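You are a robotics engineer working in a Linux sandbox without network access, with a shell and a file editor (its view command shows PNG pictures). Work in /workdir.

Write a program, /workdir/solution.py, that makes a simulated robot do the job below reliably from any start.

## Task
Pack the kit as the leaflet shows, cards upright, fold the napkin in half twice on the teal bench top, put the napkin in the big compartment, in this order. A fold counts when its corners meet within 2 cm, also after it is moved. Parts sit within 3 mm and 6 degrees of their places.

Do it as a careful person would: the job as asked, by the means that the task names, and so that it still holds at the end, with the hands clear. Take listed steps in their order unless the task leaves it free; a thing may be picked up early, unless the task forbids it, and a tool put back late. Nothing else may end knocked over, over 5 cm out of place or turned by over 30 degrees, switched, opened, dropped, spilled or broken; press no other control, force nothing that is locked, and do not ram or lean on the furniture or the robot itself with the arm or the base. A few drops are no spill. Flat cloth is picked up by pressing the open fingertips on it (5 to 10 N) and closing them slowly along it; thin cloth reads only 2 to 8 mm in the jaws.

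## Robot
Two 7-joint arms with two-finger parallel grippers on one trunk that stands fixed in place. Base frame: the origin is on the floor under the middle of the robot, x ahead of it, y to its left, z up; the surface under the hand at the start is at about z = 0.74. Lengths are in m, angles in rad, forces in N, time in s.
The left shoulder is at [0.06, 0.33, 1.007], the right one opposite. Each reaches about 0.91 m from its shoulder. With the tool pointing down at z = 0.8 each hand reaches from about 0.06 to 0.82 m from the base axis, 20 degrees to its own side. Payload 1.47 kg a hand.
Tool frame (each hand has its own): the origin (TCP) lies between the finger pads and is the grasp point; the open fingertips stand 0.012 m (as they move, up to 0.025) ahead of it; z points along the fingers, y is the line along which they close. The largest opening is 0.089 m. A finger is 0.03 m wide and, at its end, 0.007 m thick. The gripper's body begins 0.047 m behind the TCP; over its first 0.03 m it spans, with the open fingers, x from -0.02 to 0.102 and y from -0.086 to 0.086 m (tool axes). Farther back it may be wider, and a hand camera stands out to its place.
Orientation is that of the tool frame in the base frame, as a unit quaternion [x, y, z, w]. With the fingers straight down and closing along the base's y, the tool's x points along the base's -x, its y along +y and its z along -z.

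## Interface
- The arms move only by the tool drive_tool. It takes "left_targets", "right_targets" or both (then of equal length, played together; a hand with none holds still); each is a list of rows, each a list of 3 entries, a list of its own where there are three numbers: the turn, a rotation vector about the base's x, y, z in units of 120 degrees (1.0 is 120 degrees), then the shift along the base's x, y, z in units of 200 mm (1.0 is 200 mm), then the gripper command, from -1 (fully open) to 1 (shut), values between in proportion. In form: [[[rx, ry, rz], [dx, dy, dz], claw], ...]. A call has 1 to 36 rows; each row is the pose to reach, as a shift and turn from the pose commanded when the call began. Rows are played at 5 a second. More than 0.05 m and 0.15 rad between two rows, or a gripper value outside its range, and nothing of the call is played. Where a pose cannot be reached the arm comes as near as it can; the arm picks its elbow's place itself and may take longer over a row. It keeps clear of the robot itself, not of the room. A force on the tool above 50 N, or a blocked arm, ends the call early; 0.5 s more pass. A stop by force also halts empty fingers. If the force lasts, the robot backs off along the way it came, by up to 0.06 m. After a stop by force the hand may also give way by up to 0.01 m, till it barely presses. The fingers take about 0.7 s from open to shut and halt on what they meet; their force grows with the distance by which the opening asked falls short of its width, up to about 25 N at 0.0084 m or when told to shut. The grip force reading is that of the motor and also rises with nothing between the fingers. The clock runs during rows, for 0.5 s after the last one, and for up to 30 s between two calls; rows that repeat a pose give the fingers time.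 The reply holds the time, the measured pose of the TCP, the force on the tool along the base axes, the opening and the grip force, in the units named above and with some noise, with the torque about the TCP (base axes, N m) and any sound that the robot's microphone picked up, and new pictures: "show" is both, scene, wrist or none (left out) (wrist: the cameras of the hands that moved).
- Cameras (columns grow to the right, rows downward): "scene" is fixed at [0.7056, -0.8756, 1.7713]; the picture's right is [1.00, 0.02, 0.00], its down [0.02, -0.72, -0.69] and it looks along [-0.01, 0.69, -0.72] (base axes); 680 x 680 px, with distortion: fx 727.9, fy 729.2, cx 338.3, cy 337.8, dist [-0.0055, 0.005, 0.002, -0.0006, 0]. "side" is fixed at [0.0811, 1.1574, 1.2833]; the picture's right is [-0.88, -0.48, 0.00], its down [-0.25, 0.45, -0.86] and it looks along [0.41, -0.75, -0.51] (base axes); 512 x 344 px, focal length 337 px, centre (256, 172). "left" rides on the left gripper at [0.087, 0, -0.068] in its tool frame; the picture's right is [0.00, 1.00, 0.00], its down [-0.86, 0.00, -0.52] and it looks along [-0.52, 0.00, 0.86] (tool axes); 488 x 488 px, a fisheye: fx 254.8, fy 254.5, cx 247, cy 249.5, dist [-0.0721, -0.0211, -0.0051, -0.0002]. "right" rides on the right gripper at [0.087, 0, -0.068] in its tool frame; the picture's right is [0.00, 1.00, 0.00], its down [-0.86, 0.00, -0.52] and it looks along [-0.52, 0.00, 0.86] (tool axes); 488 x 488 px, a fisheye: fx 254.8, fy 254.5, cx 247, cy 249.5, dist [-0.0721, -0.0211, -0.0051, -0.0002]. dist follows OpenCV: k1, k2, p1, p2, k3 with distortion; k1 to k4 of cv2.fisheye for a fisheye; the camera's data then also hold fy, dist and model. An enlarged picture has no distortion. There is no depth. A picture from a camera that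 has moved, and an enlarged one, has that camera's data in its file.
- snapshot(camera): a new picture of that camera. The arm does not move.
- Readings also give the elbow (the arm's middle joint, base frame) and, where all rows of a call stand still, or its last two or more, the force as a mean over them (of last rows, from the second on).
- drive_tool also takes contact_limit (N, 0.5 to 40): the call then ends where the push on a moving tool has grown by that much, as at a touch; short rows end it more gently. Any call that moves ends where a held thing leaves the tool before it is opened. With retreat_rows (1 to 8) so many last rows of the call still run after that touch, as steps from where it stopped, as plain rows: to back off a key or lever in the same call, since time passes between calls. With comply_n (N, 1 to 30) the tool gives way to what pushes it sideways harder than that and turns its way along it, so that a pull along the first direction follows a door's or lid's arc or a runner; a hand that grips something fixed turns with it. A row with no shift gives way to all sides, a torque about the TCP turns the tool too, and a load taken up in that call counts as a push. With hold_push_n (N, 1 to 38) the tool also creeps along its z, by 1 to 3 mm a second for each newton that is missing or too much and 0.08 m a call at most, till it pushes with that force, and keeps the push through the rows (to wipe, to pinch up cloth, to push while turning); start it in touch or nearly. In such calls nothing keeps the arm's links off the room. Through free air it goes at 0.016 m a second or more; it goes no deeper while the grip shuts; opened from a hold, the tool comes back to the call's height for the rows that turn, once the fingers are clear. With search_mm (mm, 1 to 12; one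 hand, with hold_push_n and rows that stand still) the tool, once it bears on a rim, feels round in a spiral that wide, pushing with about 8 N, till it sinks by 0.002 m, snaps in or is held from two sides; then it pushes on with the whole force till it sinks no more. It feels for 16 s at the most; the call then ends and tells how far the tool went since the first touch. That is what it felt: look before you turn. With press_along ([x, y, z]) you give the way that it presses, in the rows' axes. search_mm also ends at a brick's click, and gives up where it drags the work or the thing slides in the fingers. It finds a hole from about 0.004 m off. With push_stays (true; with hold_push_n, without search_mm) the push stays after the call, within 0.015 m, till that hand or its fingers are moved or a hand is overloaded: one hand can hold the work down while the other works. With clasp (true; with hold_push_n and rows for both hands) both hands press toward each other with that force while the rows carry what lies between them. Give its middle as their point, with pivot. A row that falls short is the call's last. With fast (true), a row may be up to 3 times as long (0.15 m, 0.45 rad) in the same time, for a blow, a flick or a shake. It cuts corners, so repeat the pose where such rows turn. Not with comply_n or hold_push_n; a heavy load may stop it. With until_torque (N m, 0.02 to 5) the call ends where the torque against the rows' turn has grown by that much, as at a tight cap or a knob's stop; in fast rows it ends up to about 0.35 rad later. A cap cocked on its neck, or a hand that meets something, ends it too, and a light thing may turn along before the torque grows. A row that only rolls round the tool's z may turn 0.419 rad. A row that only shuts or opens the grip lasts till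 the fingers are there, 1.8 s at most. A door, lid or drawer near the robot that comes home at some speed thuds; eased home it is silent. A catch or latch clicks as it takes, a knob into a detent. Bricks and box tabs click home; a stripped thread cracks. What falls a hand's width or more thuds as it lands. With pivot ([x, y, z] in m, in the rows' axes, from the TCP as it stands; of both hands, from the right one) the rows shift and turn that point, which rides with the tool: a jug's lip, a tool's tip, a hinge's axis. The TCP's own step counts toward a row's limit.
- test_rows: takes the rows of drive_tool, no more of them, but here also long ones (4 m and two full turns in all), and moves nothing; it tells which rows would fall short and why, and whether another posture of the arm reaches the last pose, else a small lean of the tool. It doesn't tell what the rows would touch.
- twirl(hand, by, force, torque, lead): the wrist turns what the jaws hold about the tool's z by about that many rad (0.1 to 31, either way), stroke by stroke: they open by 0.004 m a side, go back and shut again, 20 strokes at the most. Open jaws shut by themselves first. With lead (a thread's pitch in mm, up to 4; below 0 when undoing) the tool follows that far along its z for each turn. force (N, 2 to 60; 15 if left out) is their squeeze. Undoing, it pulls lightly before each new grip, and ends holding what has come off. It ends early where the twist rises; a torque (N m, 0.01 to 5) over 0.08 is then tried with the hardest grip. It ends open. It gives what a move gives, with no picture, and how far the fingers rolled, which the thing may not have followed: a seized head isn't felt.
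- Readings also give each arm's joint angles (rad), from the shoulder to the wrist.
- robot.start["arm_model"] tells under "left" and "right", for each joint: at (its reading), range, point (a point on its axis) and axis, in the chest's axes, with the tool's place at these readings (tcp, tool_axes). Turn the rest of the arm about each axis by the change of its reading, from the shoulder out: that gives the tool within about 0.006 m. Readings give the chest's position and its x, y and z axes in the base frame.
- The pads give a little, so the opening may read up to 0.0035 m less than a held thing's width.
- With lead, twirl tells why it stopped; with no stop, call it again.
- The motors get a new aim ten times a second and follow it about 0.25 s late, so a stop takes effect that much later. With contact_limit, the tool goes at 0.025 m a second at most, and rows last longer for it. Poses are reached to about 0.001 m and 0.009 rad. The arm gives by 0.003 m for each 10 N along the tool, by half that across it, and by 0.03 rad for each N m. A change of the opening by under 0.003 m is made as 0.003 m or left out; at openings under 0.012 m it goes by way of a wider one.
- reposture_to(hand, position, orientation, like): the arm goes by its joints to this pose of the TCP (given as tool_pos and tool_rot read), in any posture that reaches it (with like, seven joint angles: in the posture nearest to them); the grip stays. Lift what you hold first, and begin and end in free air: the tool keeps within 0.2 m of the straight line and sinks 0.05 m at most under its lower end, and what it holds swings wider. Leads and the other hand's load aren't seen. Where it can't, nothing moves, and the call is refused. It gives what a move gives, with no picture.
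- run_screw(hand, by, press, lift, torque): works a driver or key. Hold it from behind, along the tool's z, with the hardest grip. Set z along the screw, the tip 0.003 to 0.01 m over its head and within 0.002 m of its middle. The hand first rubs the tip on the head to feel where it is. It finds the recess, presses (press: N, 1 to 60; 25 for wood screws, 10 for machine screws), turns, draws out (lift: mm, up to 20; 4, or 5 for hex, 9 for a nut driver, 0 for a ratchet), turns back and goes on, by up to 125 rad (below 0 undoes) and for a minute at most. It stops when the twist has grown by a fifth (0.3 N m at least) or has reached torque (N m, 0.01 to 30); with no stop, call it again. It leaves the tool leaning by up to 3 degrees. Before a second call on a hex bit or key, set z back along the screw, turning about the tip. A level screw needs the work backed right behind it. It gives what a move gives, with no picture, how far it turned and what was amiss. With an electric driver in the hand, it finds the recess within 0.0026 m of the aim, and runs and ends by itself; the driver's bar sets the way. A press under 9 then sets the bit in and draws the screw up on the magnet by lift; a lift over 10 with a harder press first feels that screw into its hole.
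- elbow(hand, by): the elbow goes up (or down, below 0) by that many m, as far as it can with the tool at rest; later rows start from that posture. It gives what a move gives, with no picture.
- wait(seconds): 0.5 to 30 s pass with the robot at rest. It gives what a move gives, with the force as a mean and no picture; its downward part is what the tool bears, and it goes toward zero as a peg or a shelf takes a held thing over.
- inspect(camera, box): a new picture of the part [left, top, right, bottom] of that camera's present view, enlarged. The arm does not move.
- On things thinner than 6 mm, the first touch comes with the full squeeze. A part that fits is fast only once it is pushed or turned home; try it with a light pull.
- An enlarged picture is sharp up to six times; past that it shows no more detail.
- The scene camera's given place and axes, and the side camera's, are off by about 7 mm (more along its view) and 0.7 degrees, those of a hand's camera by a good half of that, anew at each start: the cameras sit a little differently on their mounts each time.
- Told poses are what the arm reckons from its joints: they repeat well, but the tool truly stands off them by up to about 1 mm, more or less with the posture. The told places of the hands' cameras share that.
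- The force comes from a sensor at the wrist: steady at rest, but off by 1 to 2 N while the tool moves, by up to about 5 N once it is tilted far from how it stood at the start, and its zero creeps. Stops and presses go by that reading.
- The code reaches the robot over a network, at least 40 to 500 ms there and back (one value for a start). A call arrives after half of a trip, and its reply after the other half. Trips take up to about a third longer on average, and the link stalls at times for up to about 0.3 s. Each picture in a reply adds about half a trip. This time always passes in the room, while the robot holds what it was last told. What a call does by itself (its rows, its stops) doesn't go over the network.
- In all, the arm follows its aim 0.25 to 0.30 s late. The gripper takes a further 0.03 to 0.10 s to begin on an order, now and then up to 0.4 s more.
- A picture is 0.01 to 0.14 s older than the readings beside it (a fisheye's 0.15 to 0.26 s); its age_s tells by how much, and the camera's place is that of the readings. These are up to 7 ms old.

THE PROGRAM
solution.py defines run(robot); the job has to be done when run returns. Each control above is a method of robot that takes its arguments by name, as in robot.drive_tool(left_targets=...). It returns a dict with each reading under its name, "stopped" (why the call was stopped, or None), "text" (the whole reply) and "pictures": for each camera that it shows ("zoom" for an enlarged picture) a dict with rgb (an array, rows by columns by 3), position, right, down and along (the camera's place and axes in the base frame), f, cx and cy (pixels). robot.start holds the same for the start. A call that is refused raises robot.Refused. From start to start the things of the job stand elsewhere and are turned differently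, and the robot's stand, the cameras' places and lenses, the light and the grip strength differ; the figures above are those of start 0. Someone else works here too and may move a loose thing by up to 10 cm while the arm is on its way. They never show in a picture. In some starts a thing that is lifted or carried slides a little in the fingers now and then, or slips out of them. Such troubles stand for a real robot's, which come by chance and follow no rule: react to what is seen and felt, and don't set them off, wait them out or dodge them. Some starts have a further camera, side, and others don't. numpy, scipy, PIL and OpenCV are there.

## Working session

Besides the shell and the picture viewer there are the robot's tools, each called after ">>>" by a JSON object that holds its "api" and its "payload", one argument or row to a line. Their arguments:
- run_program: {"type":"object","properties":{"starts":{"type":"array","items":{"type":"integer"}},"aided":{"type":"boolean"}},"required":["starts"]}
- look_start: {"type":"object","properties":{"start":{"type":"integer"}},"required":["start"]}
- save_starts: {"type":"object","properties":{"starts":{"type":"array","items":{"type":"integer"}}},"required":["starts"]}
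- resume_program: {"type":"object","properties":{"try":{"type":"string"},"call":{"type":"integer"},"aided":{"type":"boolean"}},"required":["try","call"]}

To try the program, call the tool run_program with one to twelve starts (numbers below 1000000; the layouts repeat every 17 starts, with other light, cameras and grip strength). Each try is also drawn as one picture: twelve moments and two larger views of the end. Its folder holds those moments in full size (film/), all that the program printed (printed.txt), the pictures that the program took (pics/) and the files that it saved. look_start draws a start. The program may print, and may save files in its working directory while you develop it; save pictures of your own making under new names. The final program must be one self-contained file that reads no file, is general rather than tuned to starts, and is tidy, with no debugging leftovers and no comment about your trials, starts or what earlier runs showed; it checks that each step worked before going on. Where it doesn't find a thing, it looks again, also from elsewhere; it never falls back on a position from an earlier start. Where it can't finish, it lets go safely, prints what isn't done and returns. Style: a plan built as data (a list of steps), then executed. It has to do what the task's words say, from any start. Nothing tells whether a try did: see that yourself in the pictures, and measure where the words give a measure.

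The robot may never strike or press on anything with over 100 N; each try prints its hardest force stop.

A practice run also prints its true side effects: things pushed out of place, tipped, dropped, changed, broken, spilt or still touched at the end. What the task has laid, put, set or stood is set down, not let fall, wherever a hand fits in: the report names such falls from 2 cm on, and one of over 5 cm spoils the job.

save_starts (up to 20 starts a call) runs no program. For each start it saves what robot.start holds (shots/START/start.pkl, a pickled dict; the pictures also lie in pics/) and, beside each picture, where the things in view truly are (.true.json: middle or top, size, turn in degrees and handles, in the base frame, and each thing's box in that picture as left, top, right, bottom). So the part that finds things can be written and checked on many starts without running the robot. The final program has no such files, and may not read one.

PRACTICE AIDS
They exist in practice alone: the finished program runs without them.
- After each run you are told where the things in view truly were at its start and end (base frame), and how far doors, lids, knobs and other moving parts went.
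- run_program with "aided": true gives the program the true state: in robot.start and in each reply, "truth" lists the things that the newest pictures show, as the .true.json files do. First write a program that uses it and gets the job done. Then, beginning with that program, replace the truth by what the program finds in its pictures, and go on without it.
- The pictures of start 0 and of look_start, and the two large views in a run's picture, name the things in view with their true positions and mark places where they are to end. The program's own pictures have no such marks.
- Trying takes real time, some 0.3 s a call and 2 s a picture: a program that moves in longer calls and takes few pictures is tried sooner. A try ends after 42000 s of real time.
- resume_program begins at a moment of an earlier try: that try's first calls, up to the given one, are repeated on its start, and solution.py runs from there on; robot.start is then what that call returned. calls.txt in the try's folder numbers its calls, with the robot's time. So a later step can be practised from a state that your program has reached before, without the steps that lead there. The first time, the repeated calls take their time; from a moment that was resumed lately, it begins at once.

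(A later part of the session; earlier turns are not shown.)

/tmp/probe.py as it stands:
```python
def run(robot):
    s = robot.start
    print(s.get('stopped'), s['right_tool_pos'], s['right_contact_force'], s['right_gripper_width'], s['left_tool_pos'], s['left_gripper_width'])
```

>>> {"api": "resume_program", "payload": {
  "try": "123_start175",
  "call": 508
}}

```text
start 175: the program ran to its end; ended at 907 s after 0 calls; force stops 0; side effects: none; picture: runs/128_start175/film.png
truly, at the start (base frame, m): gift box middle [0.574, -0.039, 0.758], turned -84.0 degrees; dill seed jar middle [0.405, -0.261, 0.773], turned 38.0 degrees; mustard seed jar middle [0.468, -0.295, 0.773], turned 16.0 degrees; chilli flake jar middle [0.883, -0.318, 0.773], turned -31.0 degrees; peppercorn jar middle [0.678, -0.428, 0.773], turned 133.0 degrees; garlic bulb middle [0.609, -0.289, 0.766], turned -140.0 degrees; salt pot middle [0.714, -0.364, 0.769], turned -67.0 degrees; vinegar bottle middle [0.514, -0.371, 0.793], turned 132.0 degrees; wooden tamper middle [0.534, -0.297, 0.785], turned -97.0 degrees; box divider middle [0.569, -0.213, 0.767], turned 2.0 degrees; gift card middle [0.739, -0.208, 0.773], turned 2.0 degrees; kit price ticket middle [0.818, -0.291, 0.769], turned -69.0 degrees; napkin middle [0.607, 0.343, 0.742], its own corners [[0.428, 0.467, 0.741], [0.483, 0.167, 0.741], [0.787, 0.216, 0.741], [0.729, 0.525, 0.741]], 92% lying open; teal bench top top [0.613, 0.09, 0.74], turned -90.0 degrees; big compartment top [0.518, -0.044, 0.746], turned -84.0 degrees; divider rack middle [0.624, -0.212, 0.748], turned 2.0 degrees
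truly, at the end (base frame, m): gift box middle [0.575, -0.038, 0.758], turned -84.0 degrees; dill seed jar middle [0.654, 0.05, 0.779], turned 75.0 degrees; mustard seed jar middle [0.66, -0.003, 0.779], turned 32.0 degrees; chilli flake jar middle [0.666, -0.055, 0.779], turned 34.0 degrees; peppercorn jar middle [0.671, -0.109, 0.779], turned 151.0 degrees; garlic bulb middle [0.711, 0.055, 0.772], turned -153.0 degrees; salt pot middle [0.716, 0.004, 0.775], turned -51.0 degrees; vinegar bottle middle [0.721, -0.049, 0.799], turned 168.0 degrees; wooden tamper middle [0.726, -0.102, 0.791], turned -52.0 degrees; box divider middle [0.63, -0.033, 0.769], turned 96.0 degrees; gift card middle [0.398, -0.019, 0.773], turned 96.0 degrees; kit price ticket middle [0.407, -0.115, 0.774], turned -84.0 degrees; napkin middle [0.433, 0.326, 0.741], its own corners [[0.535, 0.472, 0.742], [0.258, 0.319, 0.741], [0.255, 0.311, 0.741], [0.53, 0.469, 0.741]], 51% lying open; teal bench top top [0.613, 0.09, 0.74], turned -90.0 degrees; big compartment top [0.519, -0.044, 0.746], turned -84.0 degrees; cup tread middle [0.488, -0.81, 0.746], turned -90.0 degrees
None [0.3989, -0.6004, 1.0497] [0.5, 0.5, -0.5] 0.0867 [0.3591, 0.442, 0.8281] 0.0887
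```

```bash
cd /workdir && cp bak/final_122.py solution.py && sed -n 255,440p solution.py
```

```text
def row(start, pose, claw):
    return [(turn_of(pose.R @ start.R.T) / rad(120)).tolist(), ((pose.p - start.p) / 0.2).tolist(), float(claw)]


class Hand:
    """One arm with its gripper and camera."""

    def __init__(self, rig, name):
        start = rig.robot.start
        self.rig, self.robot, self.name = rig, rig.robot, name
        chest = Pose(start['chest position'], np.array(start['chest axes']).T)
        self.arm = Linkage(start['arm_model'][name], chest)
        self.side = 1 if name == 'left' else -1
        self.rest = tool([0.4, 0.6 * self.side, 1.05], 0.6 * self.side, 0.1)
        self.claw = -1.0
        self.wide = View(start['pictures'][name])
        self.mount = self.pose.inv() @ self.wide.told
        self.fix = np.zeros(6)

    def read(self, what):
        return np.array(self.rig.reading[f'{self.name}_{what}'])

    @property
    def pose(self):
        return Pose(self.read('tool_pos'), Rotation.from_quat(self.read('tool_rot')).as_matrix())

    @property
    def width(self):
        return float(self.read('gripper_width'))

    def play(self, poses, claws=None, **options):
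        return self.rig.play({self: poses}, {self: claws} if claws is not None else {}, **options)

    def move(self, *goals, pace=0.045, hold=0, **options):
        return self.play(between(self.pose, goals, pace) + [goals[-1]] * hold, **options)

    def route(self, goal, height=None):
        """Three stations to the goal: up clear of the bench, half way round, and over the goal."""
        first, last = (pose.at_height(max(pose.p[2], height or self.rig.cruise)) for pose in (self.pose, goal))
        half = first.toward(last, 0.5)
        swings = self.arm.swing(first), self.arm.swing(last)
        if abs(swings[0] - swings[1]) > 2:
            half = tool(half.p, self.arm.azimuth(half.p) + np.mean(swings))
        return [self.arm.eased(pose) for pose in (first, half, last)]

    def travel(self, stations, pace=0.045):
        """Goes through the stations in short legs, and undoes any twist that the upper arm gathers on the way."""
        for station in stations:
            start = self.pose
            count = int(start.gap(station)[0] / 0.22) + 1
            for k in range(count):
                pose = self.arm.eased(start.toward(station, (k + 1) / count))
                stopped = self.move(pose, pace=pace)
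                if self.wound and 'left the tool' not in (stopped or ''):
                    stopped = self.unwind(pose)
                if stopped and 'out of reach' not in stopped:
                    return stopped
        return stopped

    def go(self, goal, hold=0):
        """Takes the empty hand to the goal over the tops of things."""
        self.travel(self.route(goal))
        return self.move(goal, hold=hold)

    def rise(self):
        self.move(self.arm.eased(self.pose + 0.06 * UP, 0.003), pace=0.02, hold=1)

    @property
    def wound(self):
        joints = self.read('joint angles')
        return abs(joints[2]) > (1.0 if joints[1] < 0.3 else 1.6) or abs(joints[4]) > 2.1

    def unwind(self, goal):
        """Rises, takes a plain posture well over the goal, and comes down on it."""
        high = self.arm.eased(goal.at_height(max(goal.p[2], BENCH + 0.27)))
        self.move(self.arm.eased(self.pose.at_height(high.p[2])))
        self.reposture(high)
        return self.move(high, goal)

    def grip(self, width):
        """Sets the opening; a width of 0 squeezes with the full force."""
        return self.rig.grip([self], width)

    def reposture(self, pose):
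        joints = self.arm.posture(pose)
        if joints is None:
            return False
        try:
            self.rig.note(self.robot.reposture_to(
                hand=self.name, position=pose.p.tolist(), like=joints.tolist(),
                orientation=Rotation.from_matrix(pose.R).as_quat().tolist()))
        except self.robot.Refused:
            return False
        return True

    def park(self):
        if self.pose.gap(self.rest)[0] > 0.02:
            self.go(self.rest)

    def look(self, points=None, pad=5):
        """A new picture from this hand: the whole fisheye, or enlarged round the points."""
        if points is None:
            data = self.rig.note(self.robot.snapshot(camera=self.name))['pictures'][self.name]
        else:
            pixels = self.wide.project(points, (self.pose @ self.mount).nudged(self.fix))
            middle = np.clip((pixels.min(0) + pixels.max(0)) / 2, 60, 428)
            half = np.clip(np.ptp(pixels, axis=0).max() / 2 + pad, 30, 150)
            box = np.clip([middle - half, middle + half], 0, 488).ravel().astype(int).tolist()
            data = self.rig.note(self.robot.inspect(camera=self.name, box=box))['pictures']['zoom']
        view = View(data, self.width)
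        view.tcp = view.told @ self.mount.inv()
        view.eye = view.told.nudged(self.fix)
        self.wide = view.wide = view if points is None else self.wide
        return view


class Rig:
    """The robot with its latest readings, and the height at which its empty hands travel."""

    def __init__(self, robot):
        self.robot, self.reading, self.cruise = robot, dict(robot.start), CRUISE
        self.left, self.right = self.hands = [Hand(self, name) for name in HANDS]

    def other(self, hand):
        return self.left if hand is self.right else self.right

    def note(self, reply):
        self.reading.update(reply)
        return reply

    def play(self, paths, claws, **options):
        """Drives each hand through its poses, one a row; tells why that ended early, if it did."""
        starts = {hand: hand.pose for hand in paths}
        steps = {hand: [(starts[hand], hand.claw)] for hand in paths}
        for k, poses in enumerate(zip(*paths.values())):
            gaps = np.array([steps[hand][-1][0].gap(pose) for hand, pose in zip(paths, poses)])
            count = int((gaps / [0.049, 0.147]).max()) + 1
            for hand, pose in zip(paths, poses):
                last, claw = steps[hand][-1][0], claws[hand][k] if hand in claws else hand.claw
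                steps[hand] += [(last.toward(pose, (j + 1) / count), claw) for j in range(count)]
        for first in range(1, max(map(len, steps.values())), 36):
            rows = {}
            for hand in paths:
                part = steps[hand][first:first + 36]
                rows[hand.name + '_targets'] = [row(starts[hand], pose, claw) for pose, claw in part]
                starts[hand], hand.claw = part[-1]
            reply = self.note(self.robot.drive_tool(**rows, **options))
            short = [str(value) for key, value in reply.items() if 'out of reach' in key]
            if reply['stopped'] or short:
                return reply['stopped'] or 'out of reach: ' + short[0]
        return None

    def move(self, goals, pace=0.045, hold=0, **options):
        """Moves the hands together, each through its own list of goals."""
        paths = {hand: [hand.pose] for hand in goals}
        for leg in zip(*goals.values()):
            count = max(len(between(paths[hand][-1], [goal], pace)) for hand, goal in zip(goals, leg))
            for hand, goal in zip(goals, leg):
                paths[hand] += [paths[hand][-1].toward(goal, share) for share in easing(count)]
        return self.play({hand: path[1:] + path[-1:] * hold for hand, path in paths.items()}, {}, **options)

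    def go(self, goals, hold=0):
        """Takes the hands to their goals over the tops of things."""
        return self.move({hand: hand.route(goal) + [goal] for hand, goal in goals.items()}, hold=hold)

    def grip(self, hands, width, rows=2):
        return self.play({hand: [hand.pose] * rows for hand in hands},
                         {hand: [claw_for(width)] * rows for hand in hands})

    def carry(self, grips, frames):
        """Takes the hands along with a moving frame, in which grips gives their poses."""
        return self.play({hand: [hand.arm.eased(frame @ grip) for frame in frames] for hand, grip in grips.items()}, {})

    def wake(self):
        for hand in self.hands:
            hand.reposture(hand.rest)

    def withdraw(self):
        """Sets down whatever the hands still hold, lets go of it, and parks them."""
        holding = [hand for hand in self.hands if hand.claw > 0.95 and hand.width > 0.001]
        if holding:
            drop = min(hand.pose.p[2] for hand in holding) - BENCH - 0.03
            self.move({hand: [hand.pose + -max(drop, 0.001) * UP] for hand in holding}, pace=0.006, contact_limit=4)
        for hand in holding:
            hand.grip(min(hand.width + 0.012, OPEN))
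        for hand in self.hands:
```

```bash
cd /workdir && sed -n 1232,1688p solution.py; python3 - <<'E'
import cv2,numpy as np
f=cv2.imread('runs/123_start175/film.png')
a=cv2.resize(f[740:900,110:470],None,fx=3,fy=3,interpolation=cv2.INTER_CUBIC)
b=cv2.resize(cv2.imread('runs/123_start175/pics/474_zoom.png'),(480,480))
cv2.imwrite('/tmp/m3.png',np.hstack([a,b]))
E
```

```text
    Later changes are measured against how it looked when it was gripped, so that errors of its model drop out.
    A card between the pads shows only its edge, so it is felt rather than looked at.
    """

    def __init__(self, hand, part, place):
        self.hand, self.part, self.width, self.pose = hand, part, hand.width, hand.pose.inv() @ place
        self.origin, self.edge_on, self.clear = place, self.width < 0.01, 1.0
        if part.rest:
            across, middle = self.pose.R[:, abs(self.pose.R[1]).argmax()], part.middle(self.pose)
            square = turn(np.cross(across, [0, np.sign(across[1]), 0]))
            self.pose = Pose(middle * [1, 0, 1], square) @ (self.pose + -middle)
        if (place.stands or part.rest) and not self.edge_on:
            view = self.look()
            place, _ = locate(part, [view], place if place.stands else self.place, (0.002, 0.001, 0.0007),
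                              lean=0.01 * bool(part.rest))
            self.pose = view.tcp.inv() @ place
            self.seen, self.clear = self.match(view, self.pose, (0.001, 0.0005, 0.003), (0.001, 0.0007))

    @property
    def place(self):
        return self.hand.pose @ self.pose

    def keep(self, stopped):
        """Passes on why a move stopped, unless the part is gone."""
        if 'left the tool' in (stopped or '') or self.hand.width < 0.5 * self.width:
            raise Slipped(f'the {self.part.name} slipped out of the fingers')
        return stopped

    def move(self, *places, **options):
        return self.keep(self.hand.move(*[place @ self.pose.inv() for place in places], **options))

    def hover(self, goal, height):
        """Brings the part exactly over the goal, at about this height."""
        for k in range(4):
            stopped = self.move(goal + (height - 0.0015 * k) * UP, pace=0.015, hold=1, contact_limit=4)
            if stopped or abs(self.place(self.part.sole) - goal(self.part.sole))[:, :2].max() < 0.0005:
                return

    def sink(self, level, limit):
        """Lowers the part's foot toward a height till it meets so much force; gives the height it is at."""
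        self.move(self.place.at_height(level), pace=0.006, contact_limit=limit)
        return self.place.p[2]

    def look(self):
        points = self.pose(self.part.cloud)
        return self.hand.look(self.hand.pose(points[points[:, 0] > -0.06]), pad=10)

    def match(self, view, start, freedom, reaches):
        """Fits the outline, free by so much to sink, to shift level and to turn between the pads."""
        def moved(x):
            return Pose(x[0] * down + x[1] * np.cross([0, 1, 0], down) + [0, x[2], 0], turn([x[3], x[4], x[5]])) @ start

        def outline(eye):
            rows = self.part.outline(eye)
            return rows[rows[:, 2] > RACK] if self.part.rest else rows

        down, eye = -view.tcp.R[2], view.tcp.inv() @ view.eye
        spread = [*freedom[:2], 0.0005, 0.001, freedom[2], 0.001]
        x, met, count = fit([(view, gripper_mask(view), outline, lambda x: moved(x).inv() @ eye)], spread, reaches)
        return moved(x), met * (count > 12)

    def check(self):
        """Looks whether the part has slid or turned in the fingers; tells if it was made out."""
        view = self.look()
        down = -view.tcp.R[2]
        tries = [self.match(view, self.seen + drop * down, (0.01, 0.0001, 0.001), (0.002, 0.001, 0.0007))
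                 for drop in (0, 0.004, 0.008, 0.013, 0.018)]
        seen, met = max(tries, key=lambda found: found[1])
        if met < self.clear - 0.12:
            starts = [Pose(drop * down, turn([0, pitch, 0])) @ self.seen
                      for drop in (0, 0.006, 0.012, 0.018) for pitch in (0, -0.08, 0.08, -0.16, 0.16)]
            tries = [self.match(view, start, (0.01, 0.01, 0.2), (0.004, 0.002, 0.001, 0.0007)) for start in starts]
            turned = max(tries, key=lambda found: found[1])
            seen, met = turned if turned[1] > met + 0.14 else (seen, met)
        made_out = met > min(0.6, 0.75 * self.clear)
        if made_out:
            self.pose, self.seen = seen @ self.seen.inv() @ self.pose, seen
        return made_out


class Packer:
    """Keeps track of the box and the parts, and sets the parts into their seats."""

    def __init__(self, rig):
        self.rig, self.box, self.racks = rig, None, {}
        self.parts = {part.name: part for part in kit()}

    def others(self, part=None):
        return [other for other in self.parts.values() if other is not part and other.pose]

    def room(self, part):
        clouds = [other.pose(other.cloud) for other in self.others(part)]
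        clouds += [pose(self.parts[name].rack) for name, pose in self.racks.items()]
        return Room(self.box, np.vstack([self.box(BOX_CLOUD), *clouds]))

    def place_box(self, box):
        self.box = box
        for part in self.parts.values():
            if part.packed:
                part.pose = box @ part.seat

    def spot_box(self, hand):
        """Takes the box's pose from a wide picture, if that shows it."""
        box = find_box(hand.look(), self.box, [part.seat(part.cloud) for part in self.parts.values() if part.packed])
        self.place_box(box or self.box)
        return box

    def seek_box(self, hand):
        spots = [(0.58, 0.1 * hand.side), (0.6, -0.1 * hand.side), (0.45, 0), (0.7, 0.2 * hand.side)]
        for x, y in [self.box.p[:2], *spots] if self.box else spots:
            hand.go(viewpoint([x, y, BENCH], -0.3 * hand.side, rad(20), 0.45), hold=2)
            if self.spot_box(hand):
                return
        raise Trouble('the box is not to be seen')

    def calibrate(self, name):
        """Works out how the hand's camera really sits, from views of the box and of the fingers."""
        hand = getattr(self.rig, name)
        self.rig.other(hand).park()
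        for _ in range(3):
            self.seek_box(hand)
            views, azimuth = [], hand.arm.azimuth(self.box.p)
            for yaw, tilt, distance, x in ((0, 31, 0.36, -0.04), (-45, 15, 0.3, -0.05), (45, 15, 0.3, -0.05),
                                           (0, 45, 0.3, 0.08), (0, 20, 0.22, -0.02)):
                hand.move(viewpoint(self.box([x, 0, 0.02]), azimuth + rad(yaw), rad(tilt), distance), hold=2)
                views.append(hand.look(self.box(BOX_CLOUD)))
            hand.grip(0.06)
            fingers = hand.look(hand.pose(corners([-0.015, -0.04, -0.01], [0.015, 0.04, 0.025])))
            hand.grip(OPEN)
            fix, box, met = solve_mount(views, fingers, self.box)
            if met > 0.5:
                hand.fix = fix
                return self.place_box(box)
        raise Trouble(f'the {name} camera cannot be calibrated')

    def survey(self, lost=None):
        """Looks over the bench till every unpacked part is found, or from all places for one that has been lost."""
        hand, views = self.rig.right, []
        parts = list(self.parts.values())
        self.rig.left.park()
        for spots in [sum(SURVEYS, ())] if lost else SURVEYS:
            for x, y, yaw, tilt in spots:
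                hand.go(hand.arm.eased(overhead([x, self.box.p[1] + y, BENCH], rad(yaw), 0.33, rad(tilt))))
                hand.grip(OPEN)
                views.append(hand.look())
            missing = [part for part in spot_parts(parts, views, self.room(None), lost) if lost in (None, part)]
            if not missing:
                self.racks = self.racks or {part.name: part.pose for part in parts if part.rest}
                return
        raise Trouble('not found: ' + ', '.join(part.name for part in missing))

    def lookouts(self, hand, part, take):
        """The poses from which the hand looks at the part; the last one is over the grip, if that is known."""
        arm, poses = hand.arm, []
        if not (take and part.pose.stands):
            for swing in (-0.8, 0.8) if take else (-0.8, 0, 0.8):
                pose = viewpoint(part.middle(), arm.azimuth(part.pose.p) + swing, rad(5), 0.28)
                poses.append(arm.eased(pose, 0.03, pose.inv()(part.middle())))
        elif take.width < 0.01:
            aside = part.pose.R[:, 1] * np.sign(part.pose.R[:, 1] @ (arm.shoulder - part.pose.p))
            poses = [arm.eased((take.tool + 0.12 * aside).at_height(CRUISE))]
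        return poses + ([arm.eased(take.tool + 0.06 * take.back, 0.005)] if take else [])

    def approach(self, part, take=None):
        """Takes a hand over the part and looks at it closely; tells if it is where it was expected."""
        hand = take.hand if take else self.rig.left if part.pose.p[1] > 0.05 else self.rig.right
        expected, others, views = part.pose, self.others(part), []
        self.rig.other(hand).park()
        hand.grip(take.opening + 0.03 if take else OPEN)
        for station in self.lookouts(hand, part, take):
            hand.go(station, hold=3)
            views.append(hand.look(expected(part.cloud), pad=14 if expected.stands else 30))
        if take and expected.stands:
            reaches = (0.004, 0.003, 0.002, 0.001, 0.0007)
            pose, met = locate_near(part, views, expected, reaches, others, 0.01 * bool(part.rest))
            score = (met > 0.5) * rate(part, views, pose, others)[0]
        else:
            score, pose = make_out(part, views, others, self.room(part))
        if score < 0.8:
            part.absent += [] if expected.stands else [part.middle()]
            self.survey(part)
            return False
        part.pose = pose
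        if part.rest and pose.stands:
            self.racks[part.name] = pose
        return expected.gap(pose)[0] < 0.005 and expected.gap(pose)[1] < 0.1

    def take(self, part, take, place):
        """Grips the part, which has been found at this place; gives the hold, or None.

        For a card that lies, the fingertips go down till they touch what it lies on.
        """
        hand, grip = take.hand, place @ take.pose.inv() @ take.tool
        further = 0.003 * (bool(part.rest) and take.width > 0.01 and not place.stands)
        hand.grip(take.opening)
        stopped = hand.move(grip + 0.03 * take.back, grip + -further * take.back, pace=0.02, contact_limit=4)
        if not stopped or hand.pose.gap(grip)[0] < 0.002 + further:
            hand.grip(0)
            if abs(hand.width - take.width) < 0.003:
                hold = Hold(hand, part, place)
                if hold.clear > 0.4:
                    return hold
        hand.grip(take.opening)
        hand.rise()
        return None

    def carry(self, hold, goal):
        """Takes the part over its goal, just high enough to pass over what stands in between."""
        hand, start, points = hold.hand, hold.place, self.room(hold.part).points
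        way = (goal.p - start.p)[:2]
        shares = np.clip((points[:, :2] - start.p[:2]) @ way / (way @ way + 1e-9), 0, 1)
        radius = norm(hold.part.cloud[:, :2], axis=1).max()
        aside = norm(points[:, :2] - start.p[:2] - shares[:, None] * way, axis=1) - radius
        foot = max(BENCH + 0.06, points[aside < 0.03, 2].max(initial=0) + 0.02,
                   points[aside < 0.15, 2].max(initial=0) - 0.025)
        hold.move(start.at_height(max(start.p[2], min(foot, start.p[2] + 0.02))), pace=0.012)
        height = foot + hand.pose.p[2] - hold.place.p[2]
        if not start.stands:
            height = max(CRUISE, foot + norm(hold.pose(hold.part.cloud), axis=1).max())
        stations = hand.route(goal @ hold.pose.inv(), height)
        hold.keep(hand.travel(stations, 0.035))
        hold.keep(hand.move(stations[-1], hold=1))

    def sight_box(self, hold, seat):
        """Takes the box's pose anew as this hand sees it over the seat, and follows the box if it has been moved."""
        for _ in range(3):
            view = hold.hand.look(self.box(seat(corners([-0.1, -0.1, 0.016], [0.1, 0.1, 0.016]))))
            lumps = [other.pose(other.cloud) for other in self.others(hold.part)] + [hold.place(hold.part.cloud)]
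            hidden = cv2.dilate(cover(view, lumps, gripper_mask(view)), np.ones((5, 5)))
            x, met, count = fit([(view, hidden, box_outline, lambda x: self.box.nudged(x).inv() @ view.eye)],
                                [0.003, 0.003, 0.001, 0.0005, 0.0005, 0.02], (0.005, 0.003, 0.002, 0.001, 0.0007))
            if met > 0.5 and count > 12:
                self.place_box(self.box.nudged(flat(x[[0, 1, 5]])))
                return
            hold.keep(hold.hand.move(hold.hand.arm.eased(hold.hand.pose + 0.15 * UP), hold=2))
            self.spot_box(hold.hand)
            self.carry(hold, self.box @ seat)
        raise Trouble('the box is not to be made out')

    def tamp(self, hold, seat):
        """Presses a card's edge on the box's near wall, to level it in the fingers and tell how low it hangs."""
        wall = self.box @ Pose([-0.1617, seat.p[1], RIM], seat.R)
        self.carry(hold, wall)
        hold.sink(wall.p[2] - 0.004, 12)
        hold.pose = hold.hand.pose.inv() @ hold.place.at_height(wall.p[2])
        self.carry(hold, self.box @ seat)

    def lower(self, hold, goal, mouth):
        """Lowers the part into a seat so deep, circling under a light push if it meets the edge; tells if it is in."""
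        hand, part, floor = hold.hand, hold.part, goal.p[2]
        target = floor - 0.004 * (not part.drop)
        hold.hover(goal, mouth + 0.012)
        heights = [hold.sink(target, 2) - floor]
        for radius in (0.0012, 0.0012, 0.0018, 0.0024):
            if heights[-1] > 0.55 * mouth:
                middle = (goal @ hold.pose.inv()).at_height(hand.pose.p[2])
                circle = [middle + radius * heading(goal.yaw + k * np.pi / 4) for k in range(2, 11)]
                hold.keep(hand.play(circle + [middle], hold_push_n=2 if mouth > 0.02 else 3, press_along=[0, 0, -1]))
                heights.append(hold.place.p[2] - floor)
        if 0.001 < heights[-1] < mouth - 0.002:
            heights.append(hold.sink(target, 7) - floor)
        beside = part.rest and heights[-1] < -0.0035
        if not beside and (heights[-1] < 0.0045 or heights[0] - heights[-1] > max(mouth - 0.003, 0.008)):
            by_edges = part.rest and not hold.edge_on
            if not by_edges or hold.check() and norm((hold.place.p - goal.p)[:2]) < 0.004:
                return True
        hold.move(hold.place.at_height(floor + mouth + 0.025), pace=0.01)
        return False

    def insert(self, hold, seat):
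        """Tries to seat the part, unless it is a container that is held uncertainly; if it fails, puts it back."""
        self.carry(hold, self.box @ seat)
        for attempt in range(5 if hold.part.rest else 2):
            if hold.edge_on and attempt:
                self.tamp(hold, seat)
            if not (hold.edge_on or hold.check() or hold.part.rest):
                break
            self.sight_box(hold, seat)
            if self.lower(hold, self.box @ seat, hold.part.socket - hold.part.drop):
                return True
        self.set_down(hold, hold.origin)
        return False

    def shelve(self, hold, place):
        """Stands a card in the divider's rack, feeling for the slot from side to side; if it fails, puts it back."""
        self.carry(hold, place)
        if not hold.edge_on:
            hold.check()
        for k in sorted(range(-4, 5), key=abs):
            hold.hover(place + 0.7 * k * (RACK_SLOT - hold.part.thickness) * place.R[:, 1], RACK + 0.008)
            height = hold.sink(place.p[2] - 0.008, 3.5) - place.p[2]
            if height < 0.007:
                hold.part.pose = place
                return
            hold.move(hold.place + RACK * UP, pace=0.01)
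        self.set_down(hold, hold.origin)

    def set_down(self, hold, place):
        self.carry(hold, place)
        hold.move(place + 0.03 * UP, pace=0.025)
        hold.sink(place.p[2] - 0.008, 3)
        hold.part.pose = place

    def shove(self, part):
        """Slides a part that cannot be gripped where it is to a freer place, under two pressing fingertips."""
        press, shift = choose_slide(self.rig.hands, part, self.room(part))
        hand = press.hand
        self.rig.other(hand).park()
        hand.grip(press.width)
        hand.go(press.tool + 0.03 * UP)
        if hand.move(press.tool + -0.015 * UP, pace=0.005, contact_limit=2):
            path = between(hand.pose, [hand.pose + shift], 0.002)
            hand.play([hand.pose] * 4 + path, hold_push_n=4, press_along=[0, 0, -1])
            part.pose += shift
        hand.rise()
        self.approach(part)

    def straighten(self, hand, part, top):
        """Nudges a card that leans in its slot upright, between fingers that do not quite grip it."""
        hand.grip(0.016)
        hand.move(top + -0.012 * UP, pace=0.01, hold=1)
        self.rig.grip([hand], part.thickness + 0.0025, rows=4)
        hand.grip(0.016)

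    def feel_seated(self, hand, part):
        """Tells by a touch on its top whether a card stands in its seat."""
        top = part.pose(part.height * UP)
        yaw = hand.arm.azimuth(top) + wrap(part.pose.yaw - hand.arm.azimuth(top), np.pi)
        tap = hand.arm.eased(tips_at(top, yaw, 0.0, 0))
        hand.grip(0)
        hand.move(tap + 0.025 * UP)
        touched = hand.move(tap + -0.007 * UP, pace=0.006, contact_limit=5)
        excess = hand.pose(corners([-0.015, 0, fingertip(0)], [0.015, 0, fingertip(0)]))[:, 2].min() - top[2]
        hand.move(tap + 0.008 * UP)
        if touched and part.socket < 0.02:
            self.straighten(hand, part, tap)
        hand.move(hand.pose + 0.04 * UP, pace=0.02)
        return bool(touched) and abs(excess - 0.001) < 0.004

    def see_seated(self, hand, part):
        """Tells whether a container stands in its seat; in doubt from three sides, and unless it rather leans there."""
        others, views = self.others(part), []
        for swing in (None, -0.6, 0.6):
            if swing:
                yaw = hand.arm.azimuth(part.pose.p) + swing
                hand.go(hand.arm.eased(viewpoint(part.pose(part.height * UP), yaw, rad(20), 0.22)), hold=3)
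                hand.grip(OPEN)
            views.append(hand.look(part.pose(part.cloud), pad=10))
            score, seen = rate(part, views, part.pose, others, part.socket)
            score *= seen.gap(part.pose)[0] < 0.004
            if score > 1.2:
                return True
        rival, _ = rate(part, views, grope(part, views, part.middle(), others), others)
        return score > max(0.75, rival - 0.3)

    def card_ways(self, part):
        """The moves for a card.

        A fallen one may first be stood in the divider's rack. If it is too long to be held by its sides, it is
        stood there on end; a short one that lies the wrong way round is laid across the big compartment before.
        """
        yield 0, part.grips(), part.seat, 0
        if not part.pose.stands:
            yield 0, part.low_grips(), part.seat, 0
            rack, grips = self.racks['divider'], [*part.grips(), *part.low_grips()]
            rack = self.box.inv() @ upright(rack.p, wrap(rack.yaw, np.pi))
            lies, short = abs(part.pose.R[2, 1]) > 0.5, part.length < 0.07
            for x in (0.06, 0, -0.06):
                yield (10 if lies else 100) - 40 * x, grips, rack @ ((Pose() if short else part.on_end) + [x, 0, 0]), 0
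            for yaw in (0, 0.6, -0.6) if short else ():
                yield 40 + 5 * abs(yaw), part.low_grips(), upright(BAY, yaw) @ part.fallen, 0

    def container_ways(self, part):
        """The moves for a container.

        One that cannot go straight to its seat is stood in the big compartment, or nearer if it is all but
        out of reach; if it lies awkwardly for standing up, it is first laid across the compartment.
        """
        detour = 100 if norm(part.middle() - self.box(BAY)) < 0.06 else 10
        if part.pose.stands:
            nearer = self.box.inv() @ (part.pose + -0.04 * heading(self.rig.right.arm.azimuth(part.pose.p)))
            yield 0, part.grips(), part.seat + part.drop * UP, 0
            yield 2 * detour, part.grips(), Pose(BAY), 0
            yield 30, part.far_grips(), nearer, 0
        else:
            yield 2, part.grips(), Pose(BAY), 0
            goals = [(0, Pose(BAY))] + [(detour, upright(BAY, yaw) @ part.fallen) for yaw in (0, np.pi)]
            for skew, (extra, goal) in product(rad([0, 20, -20, 38, -38]), goals):
                yield extra + 15 * abs(skew), part.low_grips(not skew), goal, skew

    def plan(self, part):
        """The part's next goal in the box's frame, with the stances to take it and to set it there; or None.

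        It is the cheapest of the moves on offer, each given as (extra cost, grips, goal, skew of the fingers).
        """
        best, least = None, np.inf
        for extra, grips, goal, skew in self.card_ways(part) if part.rest else self.container_ways(part):
            if extra < least:
                take, put, cost = choose(self.rig.hands, part, grips, self.box @ goal, self.room(part), skew)
                if cost + extra < least:
                    best, least = (goal, take, put), cost + extra
        return best

    def advance(self, part, goal, take, put):
        """Takes the part to its goal, or back if it does not go into its seat; tells if it was left in its seat."""
        hand, expected = take.hand, part.pose
        self.rig.cruise = max(CRUISE, *(stance.pose(part.cloud)[:, 2].max() + 0.07 for stance in (take, put)))
        if not self.approach(part, take):
            return False
        hold, seated = self.take(part, take, part.pose @ expected.inv() @ take.pose), False
        if not hold:
            self.survey(part)
            return False
        if goal.gap(part.seat)[0] < 0.02:
            seated = self.insert(hold, self.box.inv() @ put.pose)
        elif part.rest and abs(goal.R[2, 1]) < 0.5:
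            self.shelve(hold, put.pose)
        else:
            self.set_down(hold, put.pose)
        hand.grip(put.opening if seated else take.width + 0.008)
        hand.rise()
        if part.rest and not seated:
            self.approach(part)
        return seated

    def confirm(self, hand, part):
        """Counts the part as packed if it stands in its seat under the hand, and else looks for it."""
        part.pose = seat = self.box @ part.seat
        test = self.feel_seated if part.rest else self.see_seated
        part.packed = norm((hand.pose.p - seat.p)[:2]) < 0.08 and test(hand, part)
        if not part.packed:
            part.absent = []
            self.survey(part)
            part.packed = not part.rest and norm(part.pose(part.height * UP) - seat(part.height * UP)) < 0.004

    def attempt(self, part, goal, take, put):
        try:
            if not self.advance(part, goal, take, put):
                return
        except Slipped as slipped:
            print(f'Looking again: {slipped}.')
            take.hand.rise()
        self.confirm(take.hand, part)

    def pack(self, name):
        part = self.parts[name]
        for _ in range(24):
            move = self.plan(part)
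            if move:
                self.attempt(part, *move)
            elif self.approach(part):
                self.shove(part)
            if part.packed:
                return
        raise Trouble(f'the {name} cannot be packed')
```

View /tmp/m3.png

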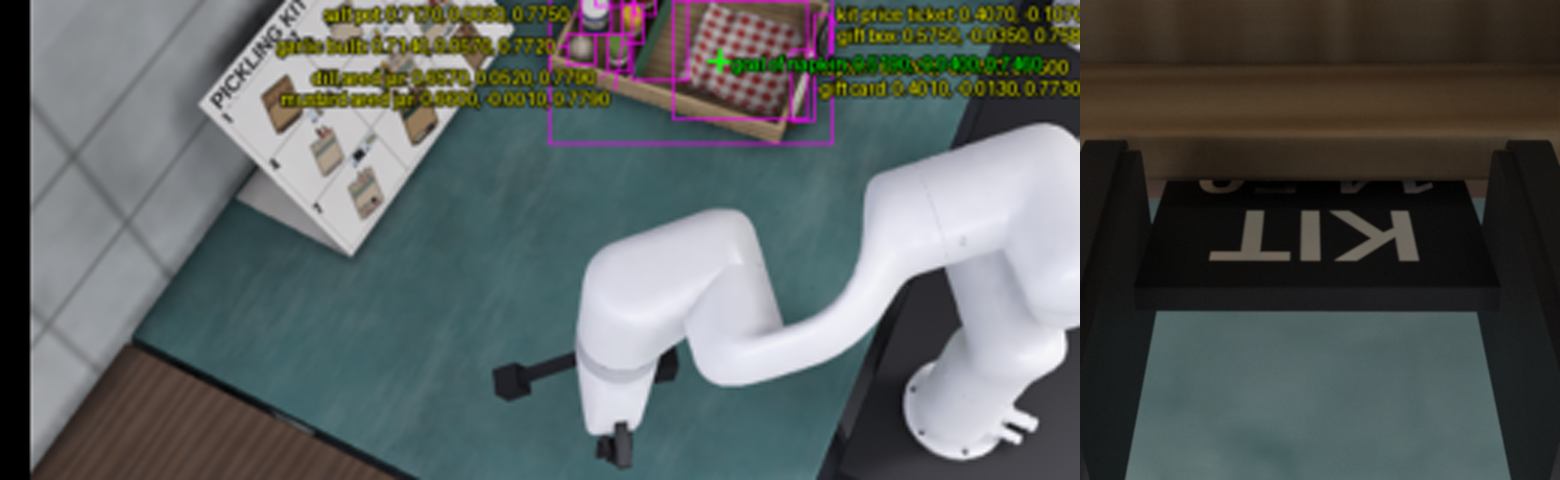

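```bash
cd /workdir && grep -n "say(" dev/p6_pack.py | cut -c1-170; grep -n "Card(" -A3 solution.py | cut -c1-150 | tail -20; grep -n "class Card" -A75 solution.py | cut -c1-140; cp /tmp/probe.py solution.py
```

```text
88:        say(' held', (seen.p - self.seen.p) @ view.tcp.R.T * 1000, turn_of(seen.R @ self.seen.R.T) * 1000, self.clear, sunk, met)
119:        say(' spot', find_box.met, box and self.box and (self.box.inv() @ box).p * 1000)
146:            say(name, 'cal', fix * 1000, met)
163:            say('survey', [part.name for part in missing], [part.name for part in parts if part.pose and not part.pose.stands])
196:        say(' pre', dev_stopped, (expected.inv() @ pose).p * 1000, np.degrees(expected.gap(pose)[1]), score)
221:                say(' grip', hand.width - take.width, ((hand.pose @ hold.pose).p - place.p) * 1000, hold.clear, dev_gap[2] * 1000)
224:        say(' NO GRIP', stopped, hand.width)
254:            say(' box', x * 1000, met, count)
268:        say(' tamp', (dev_level - wall.p[2]) * 1000)
286:        say(' lower', 0, np.array(heights) * 1000, (goal.inv() @ hold.place).p[:2] * 1000)
319:            say(' lower', k, np.array([height]) * 1000)
336:        say(' shove', shift * 1000, describe(press))
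343:            say('  shoved', dev_stopped, (hand.pose.p - press.tool.p) * 1000)
369:        say(' tap', bool(touched), excess * 1000)
383:            say(' sits', (part.pose.inv() @ seen).p * 1000, score)
388:        say(' rival', rival)
437:        say(part.name, least, *([describe(best[1]), '|', describe(best[2]), best[0].p[0]] if best else []))
```

>>> {"api": "resume_program", "payload": {
  "try": "123_start175",
  "call": 425
}}

```text
start 175: the program ran to its end; ended at 755 s after 0 calls; force stops 0; side effects: pk ticket is still touched; picture: runs/129_start175/film.png
truly, at the start (base frame, m): gift box middle [0.574, -0.039, 0.758], turned -84.0 degrees; dill seed jar middle [0.405, -0.261, 0.773], turned 38.0 degrees; mustard seed jar middle [0.468, -0.295, 0.773], turned 16.0 degrees; chilli flake jar middle [0.883, -0.318, 0.773], turned -31.0 degrees; peppercorn jar middle [0.678, -0.428, 0.773], turned 133.0 degrees; garlic bulb middle [0.609, -0.289, 0.766], turned -140.0 degrees; salt pot middle [0.714, -0.364, 0.769], turned -67.0 degrees; vinegar bottle middle [0.514, -0.371, 0.793], turned 132.0 degrees; wooden tamper middle [0.534, -0.297, 0.785], turned -97.0 degrees; box divider middle [0.569, -0.213, 0.767], turned 2.0 degrees; gift card middle [0.739, -0.208, 0.773], turned 2.0 degrees; kit price ticket middle [0.818, -0.291, 0.769], turned -69.0 degrees; napkin middle [0.607, 0.343, 0.742], its own corners [[0.428, 0.467, 0.741], [0.483, 0.167, 0.741], [0.787, 0.216, 0.741], [0.729, 0.525, 0.741]], 92% lying open; teal bench top top [0.613, 0.09, 0.74], turned -90.0 degrees; big compartment top [0.518, -0.044, 0.746], turned -84.0 degrees; divider rack middle [0.624, -0.212, 0.748], turned 2.0 degrees
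truly, at the end (base frame, m): gift box middle [0.575, -0.038, 0.758], turned -84.0 degrees; dill seed jar middle [0.654, 0.05, 0.779], turned 75.0 degrees; mustard seed jar middle [0.66, -0.003, 0.779], turned 32.0 degrees; chilli flake jar middle [0.666, -0.055, 0.779], turned 34.0 degrees; peppercorn jar middle [0.671, -0.109, 0.779], turned 151.0 degrees; garlic bulb middle [0.711, 0.055, 0.772], turned -153.0 degrees; salt pot middle [0.716, 0.004, 0.775], turned -51.0 degrees; vinegar bottle middle [0.721, -0.049, 0.799], turned 168.0 degrees; wooden tamper middle [0.726, -0.102, 0.791], turned -52.0 degrees; box divider middle [0.63, -0.033, 0.769], turned 96.0 degrees; gift card middle [0.398, -0.019, 0.773], turned 96.0 degrees; kit price ticket middle [0.408, -0.107, 0.781], turned -85.0 degrees; napkin middle [0.607, 0.343, 0.742], its own corners [[0.428, 0.467, 0.741], [0.483, 0.167, 0.741], [0.787, 0.216, 0.741], [0.729, 0.525, 0.741]], 92% lying open; teal bench top top [0.613, 0.09, 0.74], turned -90.0 degrees; big compartment top [0.519, -0.044, 0.746], turned -84.0 degrees; divider rack middle [0.624, -0.212, 0.748], turned 1.0 degrees
None [0.4063, -0.1064, 0.8207] [0.4, 0.1, -0.3] 0.048 [0.4003, 0.5995, 1.05] 0.0335
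```

>>> {"api": "resume_program", "payload": {
  "try": "123_start175",
  "call": 430
}}

```text
start 175: the program ran to its end; ended at 767 s after 0 calls; force stops 0; side effects: pk ticket is still touched; picture: runs/130_start175/film.png
truly, at the start (base frame, m): gift box middle [0.574, -0.039, 0.758], turned -84.0 degrees; dill seed jar middle [0.405, -0.261, 0.773], turned 38.0 degrees; mustard seed jar middle [0.468, -0.295, 0.773], turned 16.0 degrees; chilli flake jar middle [0.883, -0.318, 0.773], turned -31.0 degrees; peppercorn jar middle [0.678, -0.428, 0.773], turned 133.0 degrees; garlic bulb middle [0.609, -0.289, 0.766], turned -140.0 degrees; salt pot middle [0.714, -0.364, 0.769], turned -67.0 degrees; vinegar bottle middle [0.514, -0.371, 0.793], turned 132.0 degrees; wooden tamper middle [0.534, -0.297, 0.785], turned -97.0 degrees; box divider middle [0.569, -0.213, 0.767], turned 2.0 degrees; gift card middle [0.739, -0.208, 0.773], turned 2.0 degrees; kit price ticket middle [0.818, -0.291, 0.769], turned -69.0 degrees; napkin middle [0.607, 0.343, 0.742], its own corners [[0.428, 0.467, 0.741], [0.483, 0.167, 0.741], [0.787, 0.216, 0.741], [0.729, 0.525, 0.741]], 92% lying open; teal bench top top [0.613, 0.09, 0.74], turned -90.0 degrees; big compartment top [0.518, -0.044, 0.746], turned -84.0 degrees; divider rack middle [0.624, -0.212, 0.748], turned 2.0 degrees
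truly, at the end (base frame, m): gift box middle [0.575, -0.038, 0.758], turned -84.0 degrees; dill seed jar middle [0.654, 0.05, 0.779], turned 75.0 degrees; mustard seed jar middle [0.66, -0.003, 0.779], turned 32.0 degrees; chilli flake jar middle [0.666, -0.055, 0.779], turned 34.0 degrees; peppercorn jar middle [0.671, -0.109, 0.779], turned 151.0 degrees; garlic bulb middle [0.711, 0.055, 0.772], turned -153.0 degrees; salt pot middle [0.716, 0.004, 0.775], turned -51.0 degrees; vinegar bottle middle [0.721, -0.049, 0.799], turned 168.0 degrees; wooden tamper middle [0.726, -0.102, 0.791], turned -52.0 degrees; box divider middle [0.63, -0.033, 0.769], turned 96.0 degrees; gift card middle [0.398, -0.019, 0.773], turned 96.0 degrees; kit price ticket middle [0.409, -0.115, 0.774], turned -85.0 degrees; napkin middle [0.607, 0.343, 0.742], its own corners [[0.428, 0.467, 0.741], [0.483, 0.167, 0.741], [0.787, 0.216, 0.741], [0.729, 0.525, 0.741]], 92% lying open; teal bench top top [0.613, 0.09, 0.74], turned -90.0 degrees; big compartment top [0.519, -0.044, 0.746], turned -84.0 degrees; divider rack middle [0.624, -0.212, 0.748], turned 1.0 degrees
stopped in row 7 (right hand): the force on the tool changed by as much as was asked; the commanded pose now lies on the row's line, as far along as the tool got [0.4069, -0.1066, 0.8302] [0.5, 0.2, -0.5] 0.0 [0.4002, 0.5996, 1.0499] 0.0335
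```

```bash
cd /workdir && cp bak/final_122.py solution.py
```

```text
(no output)
```

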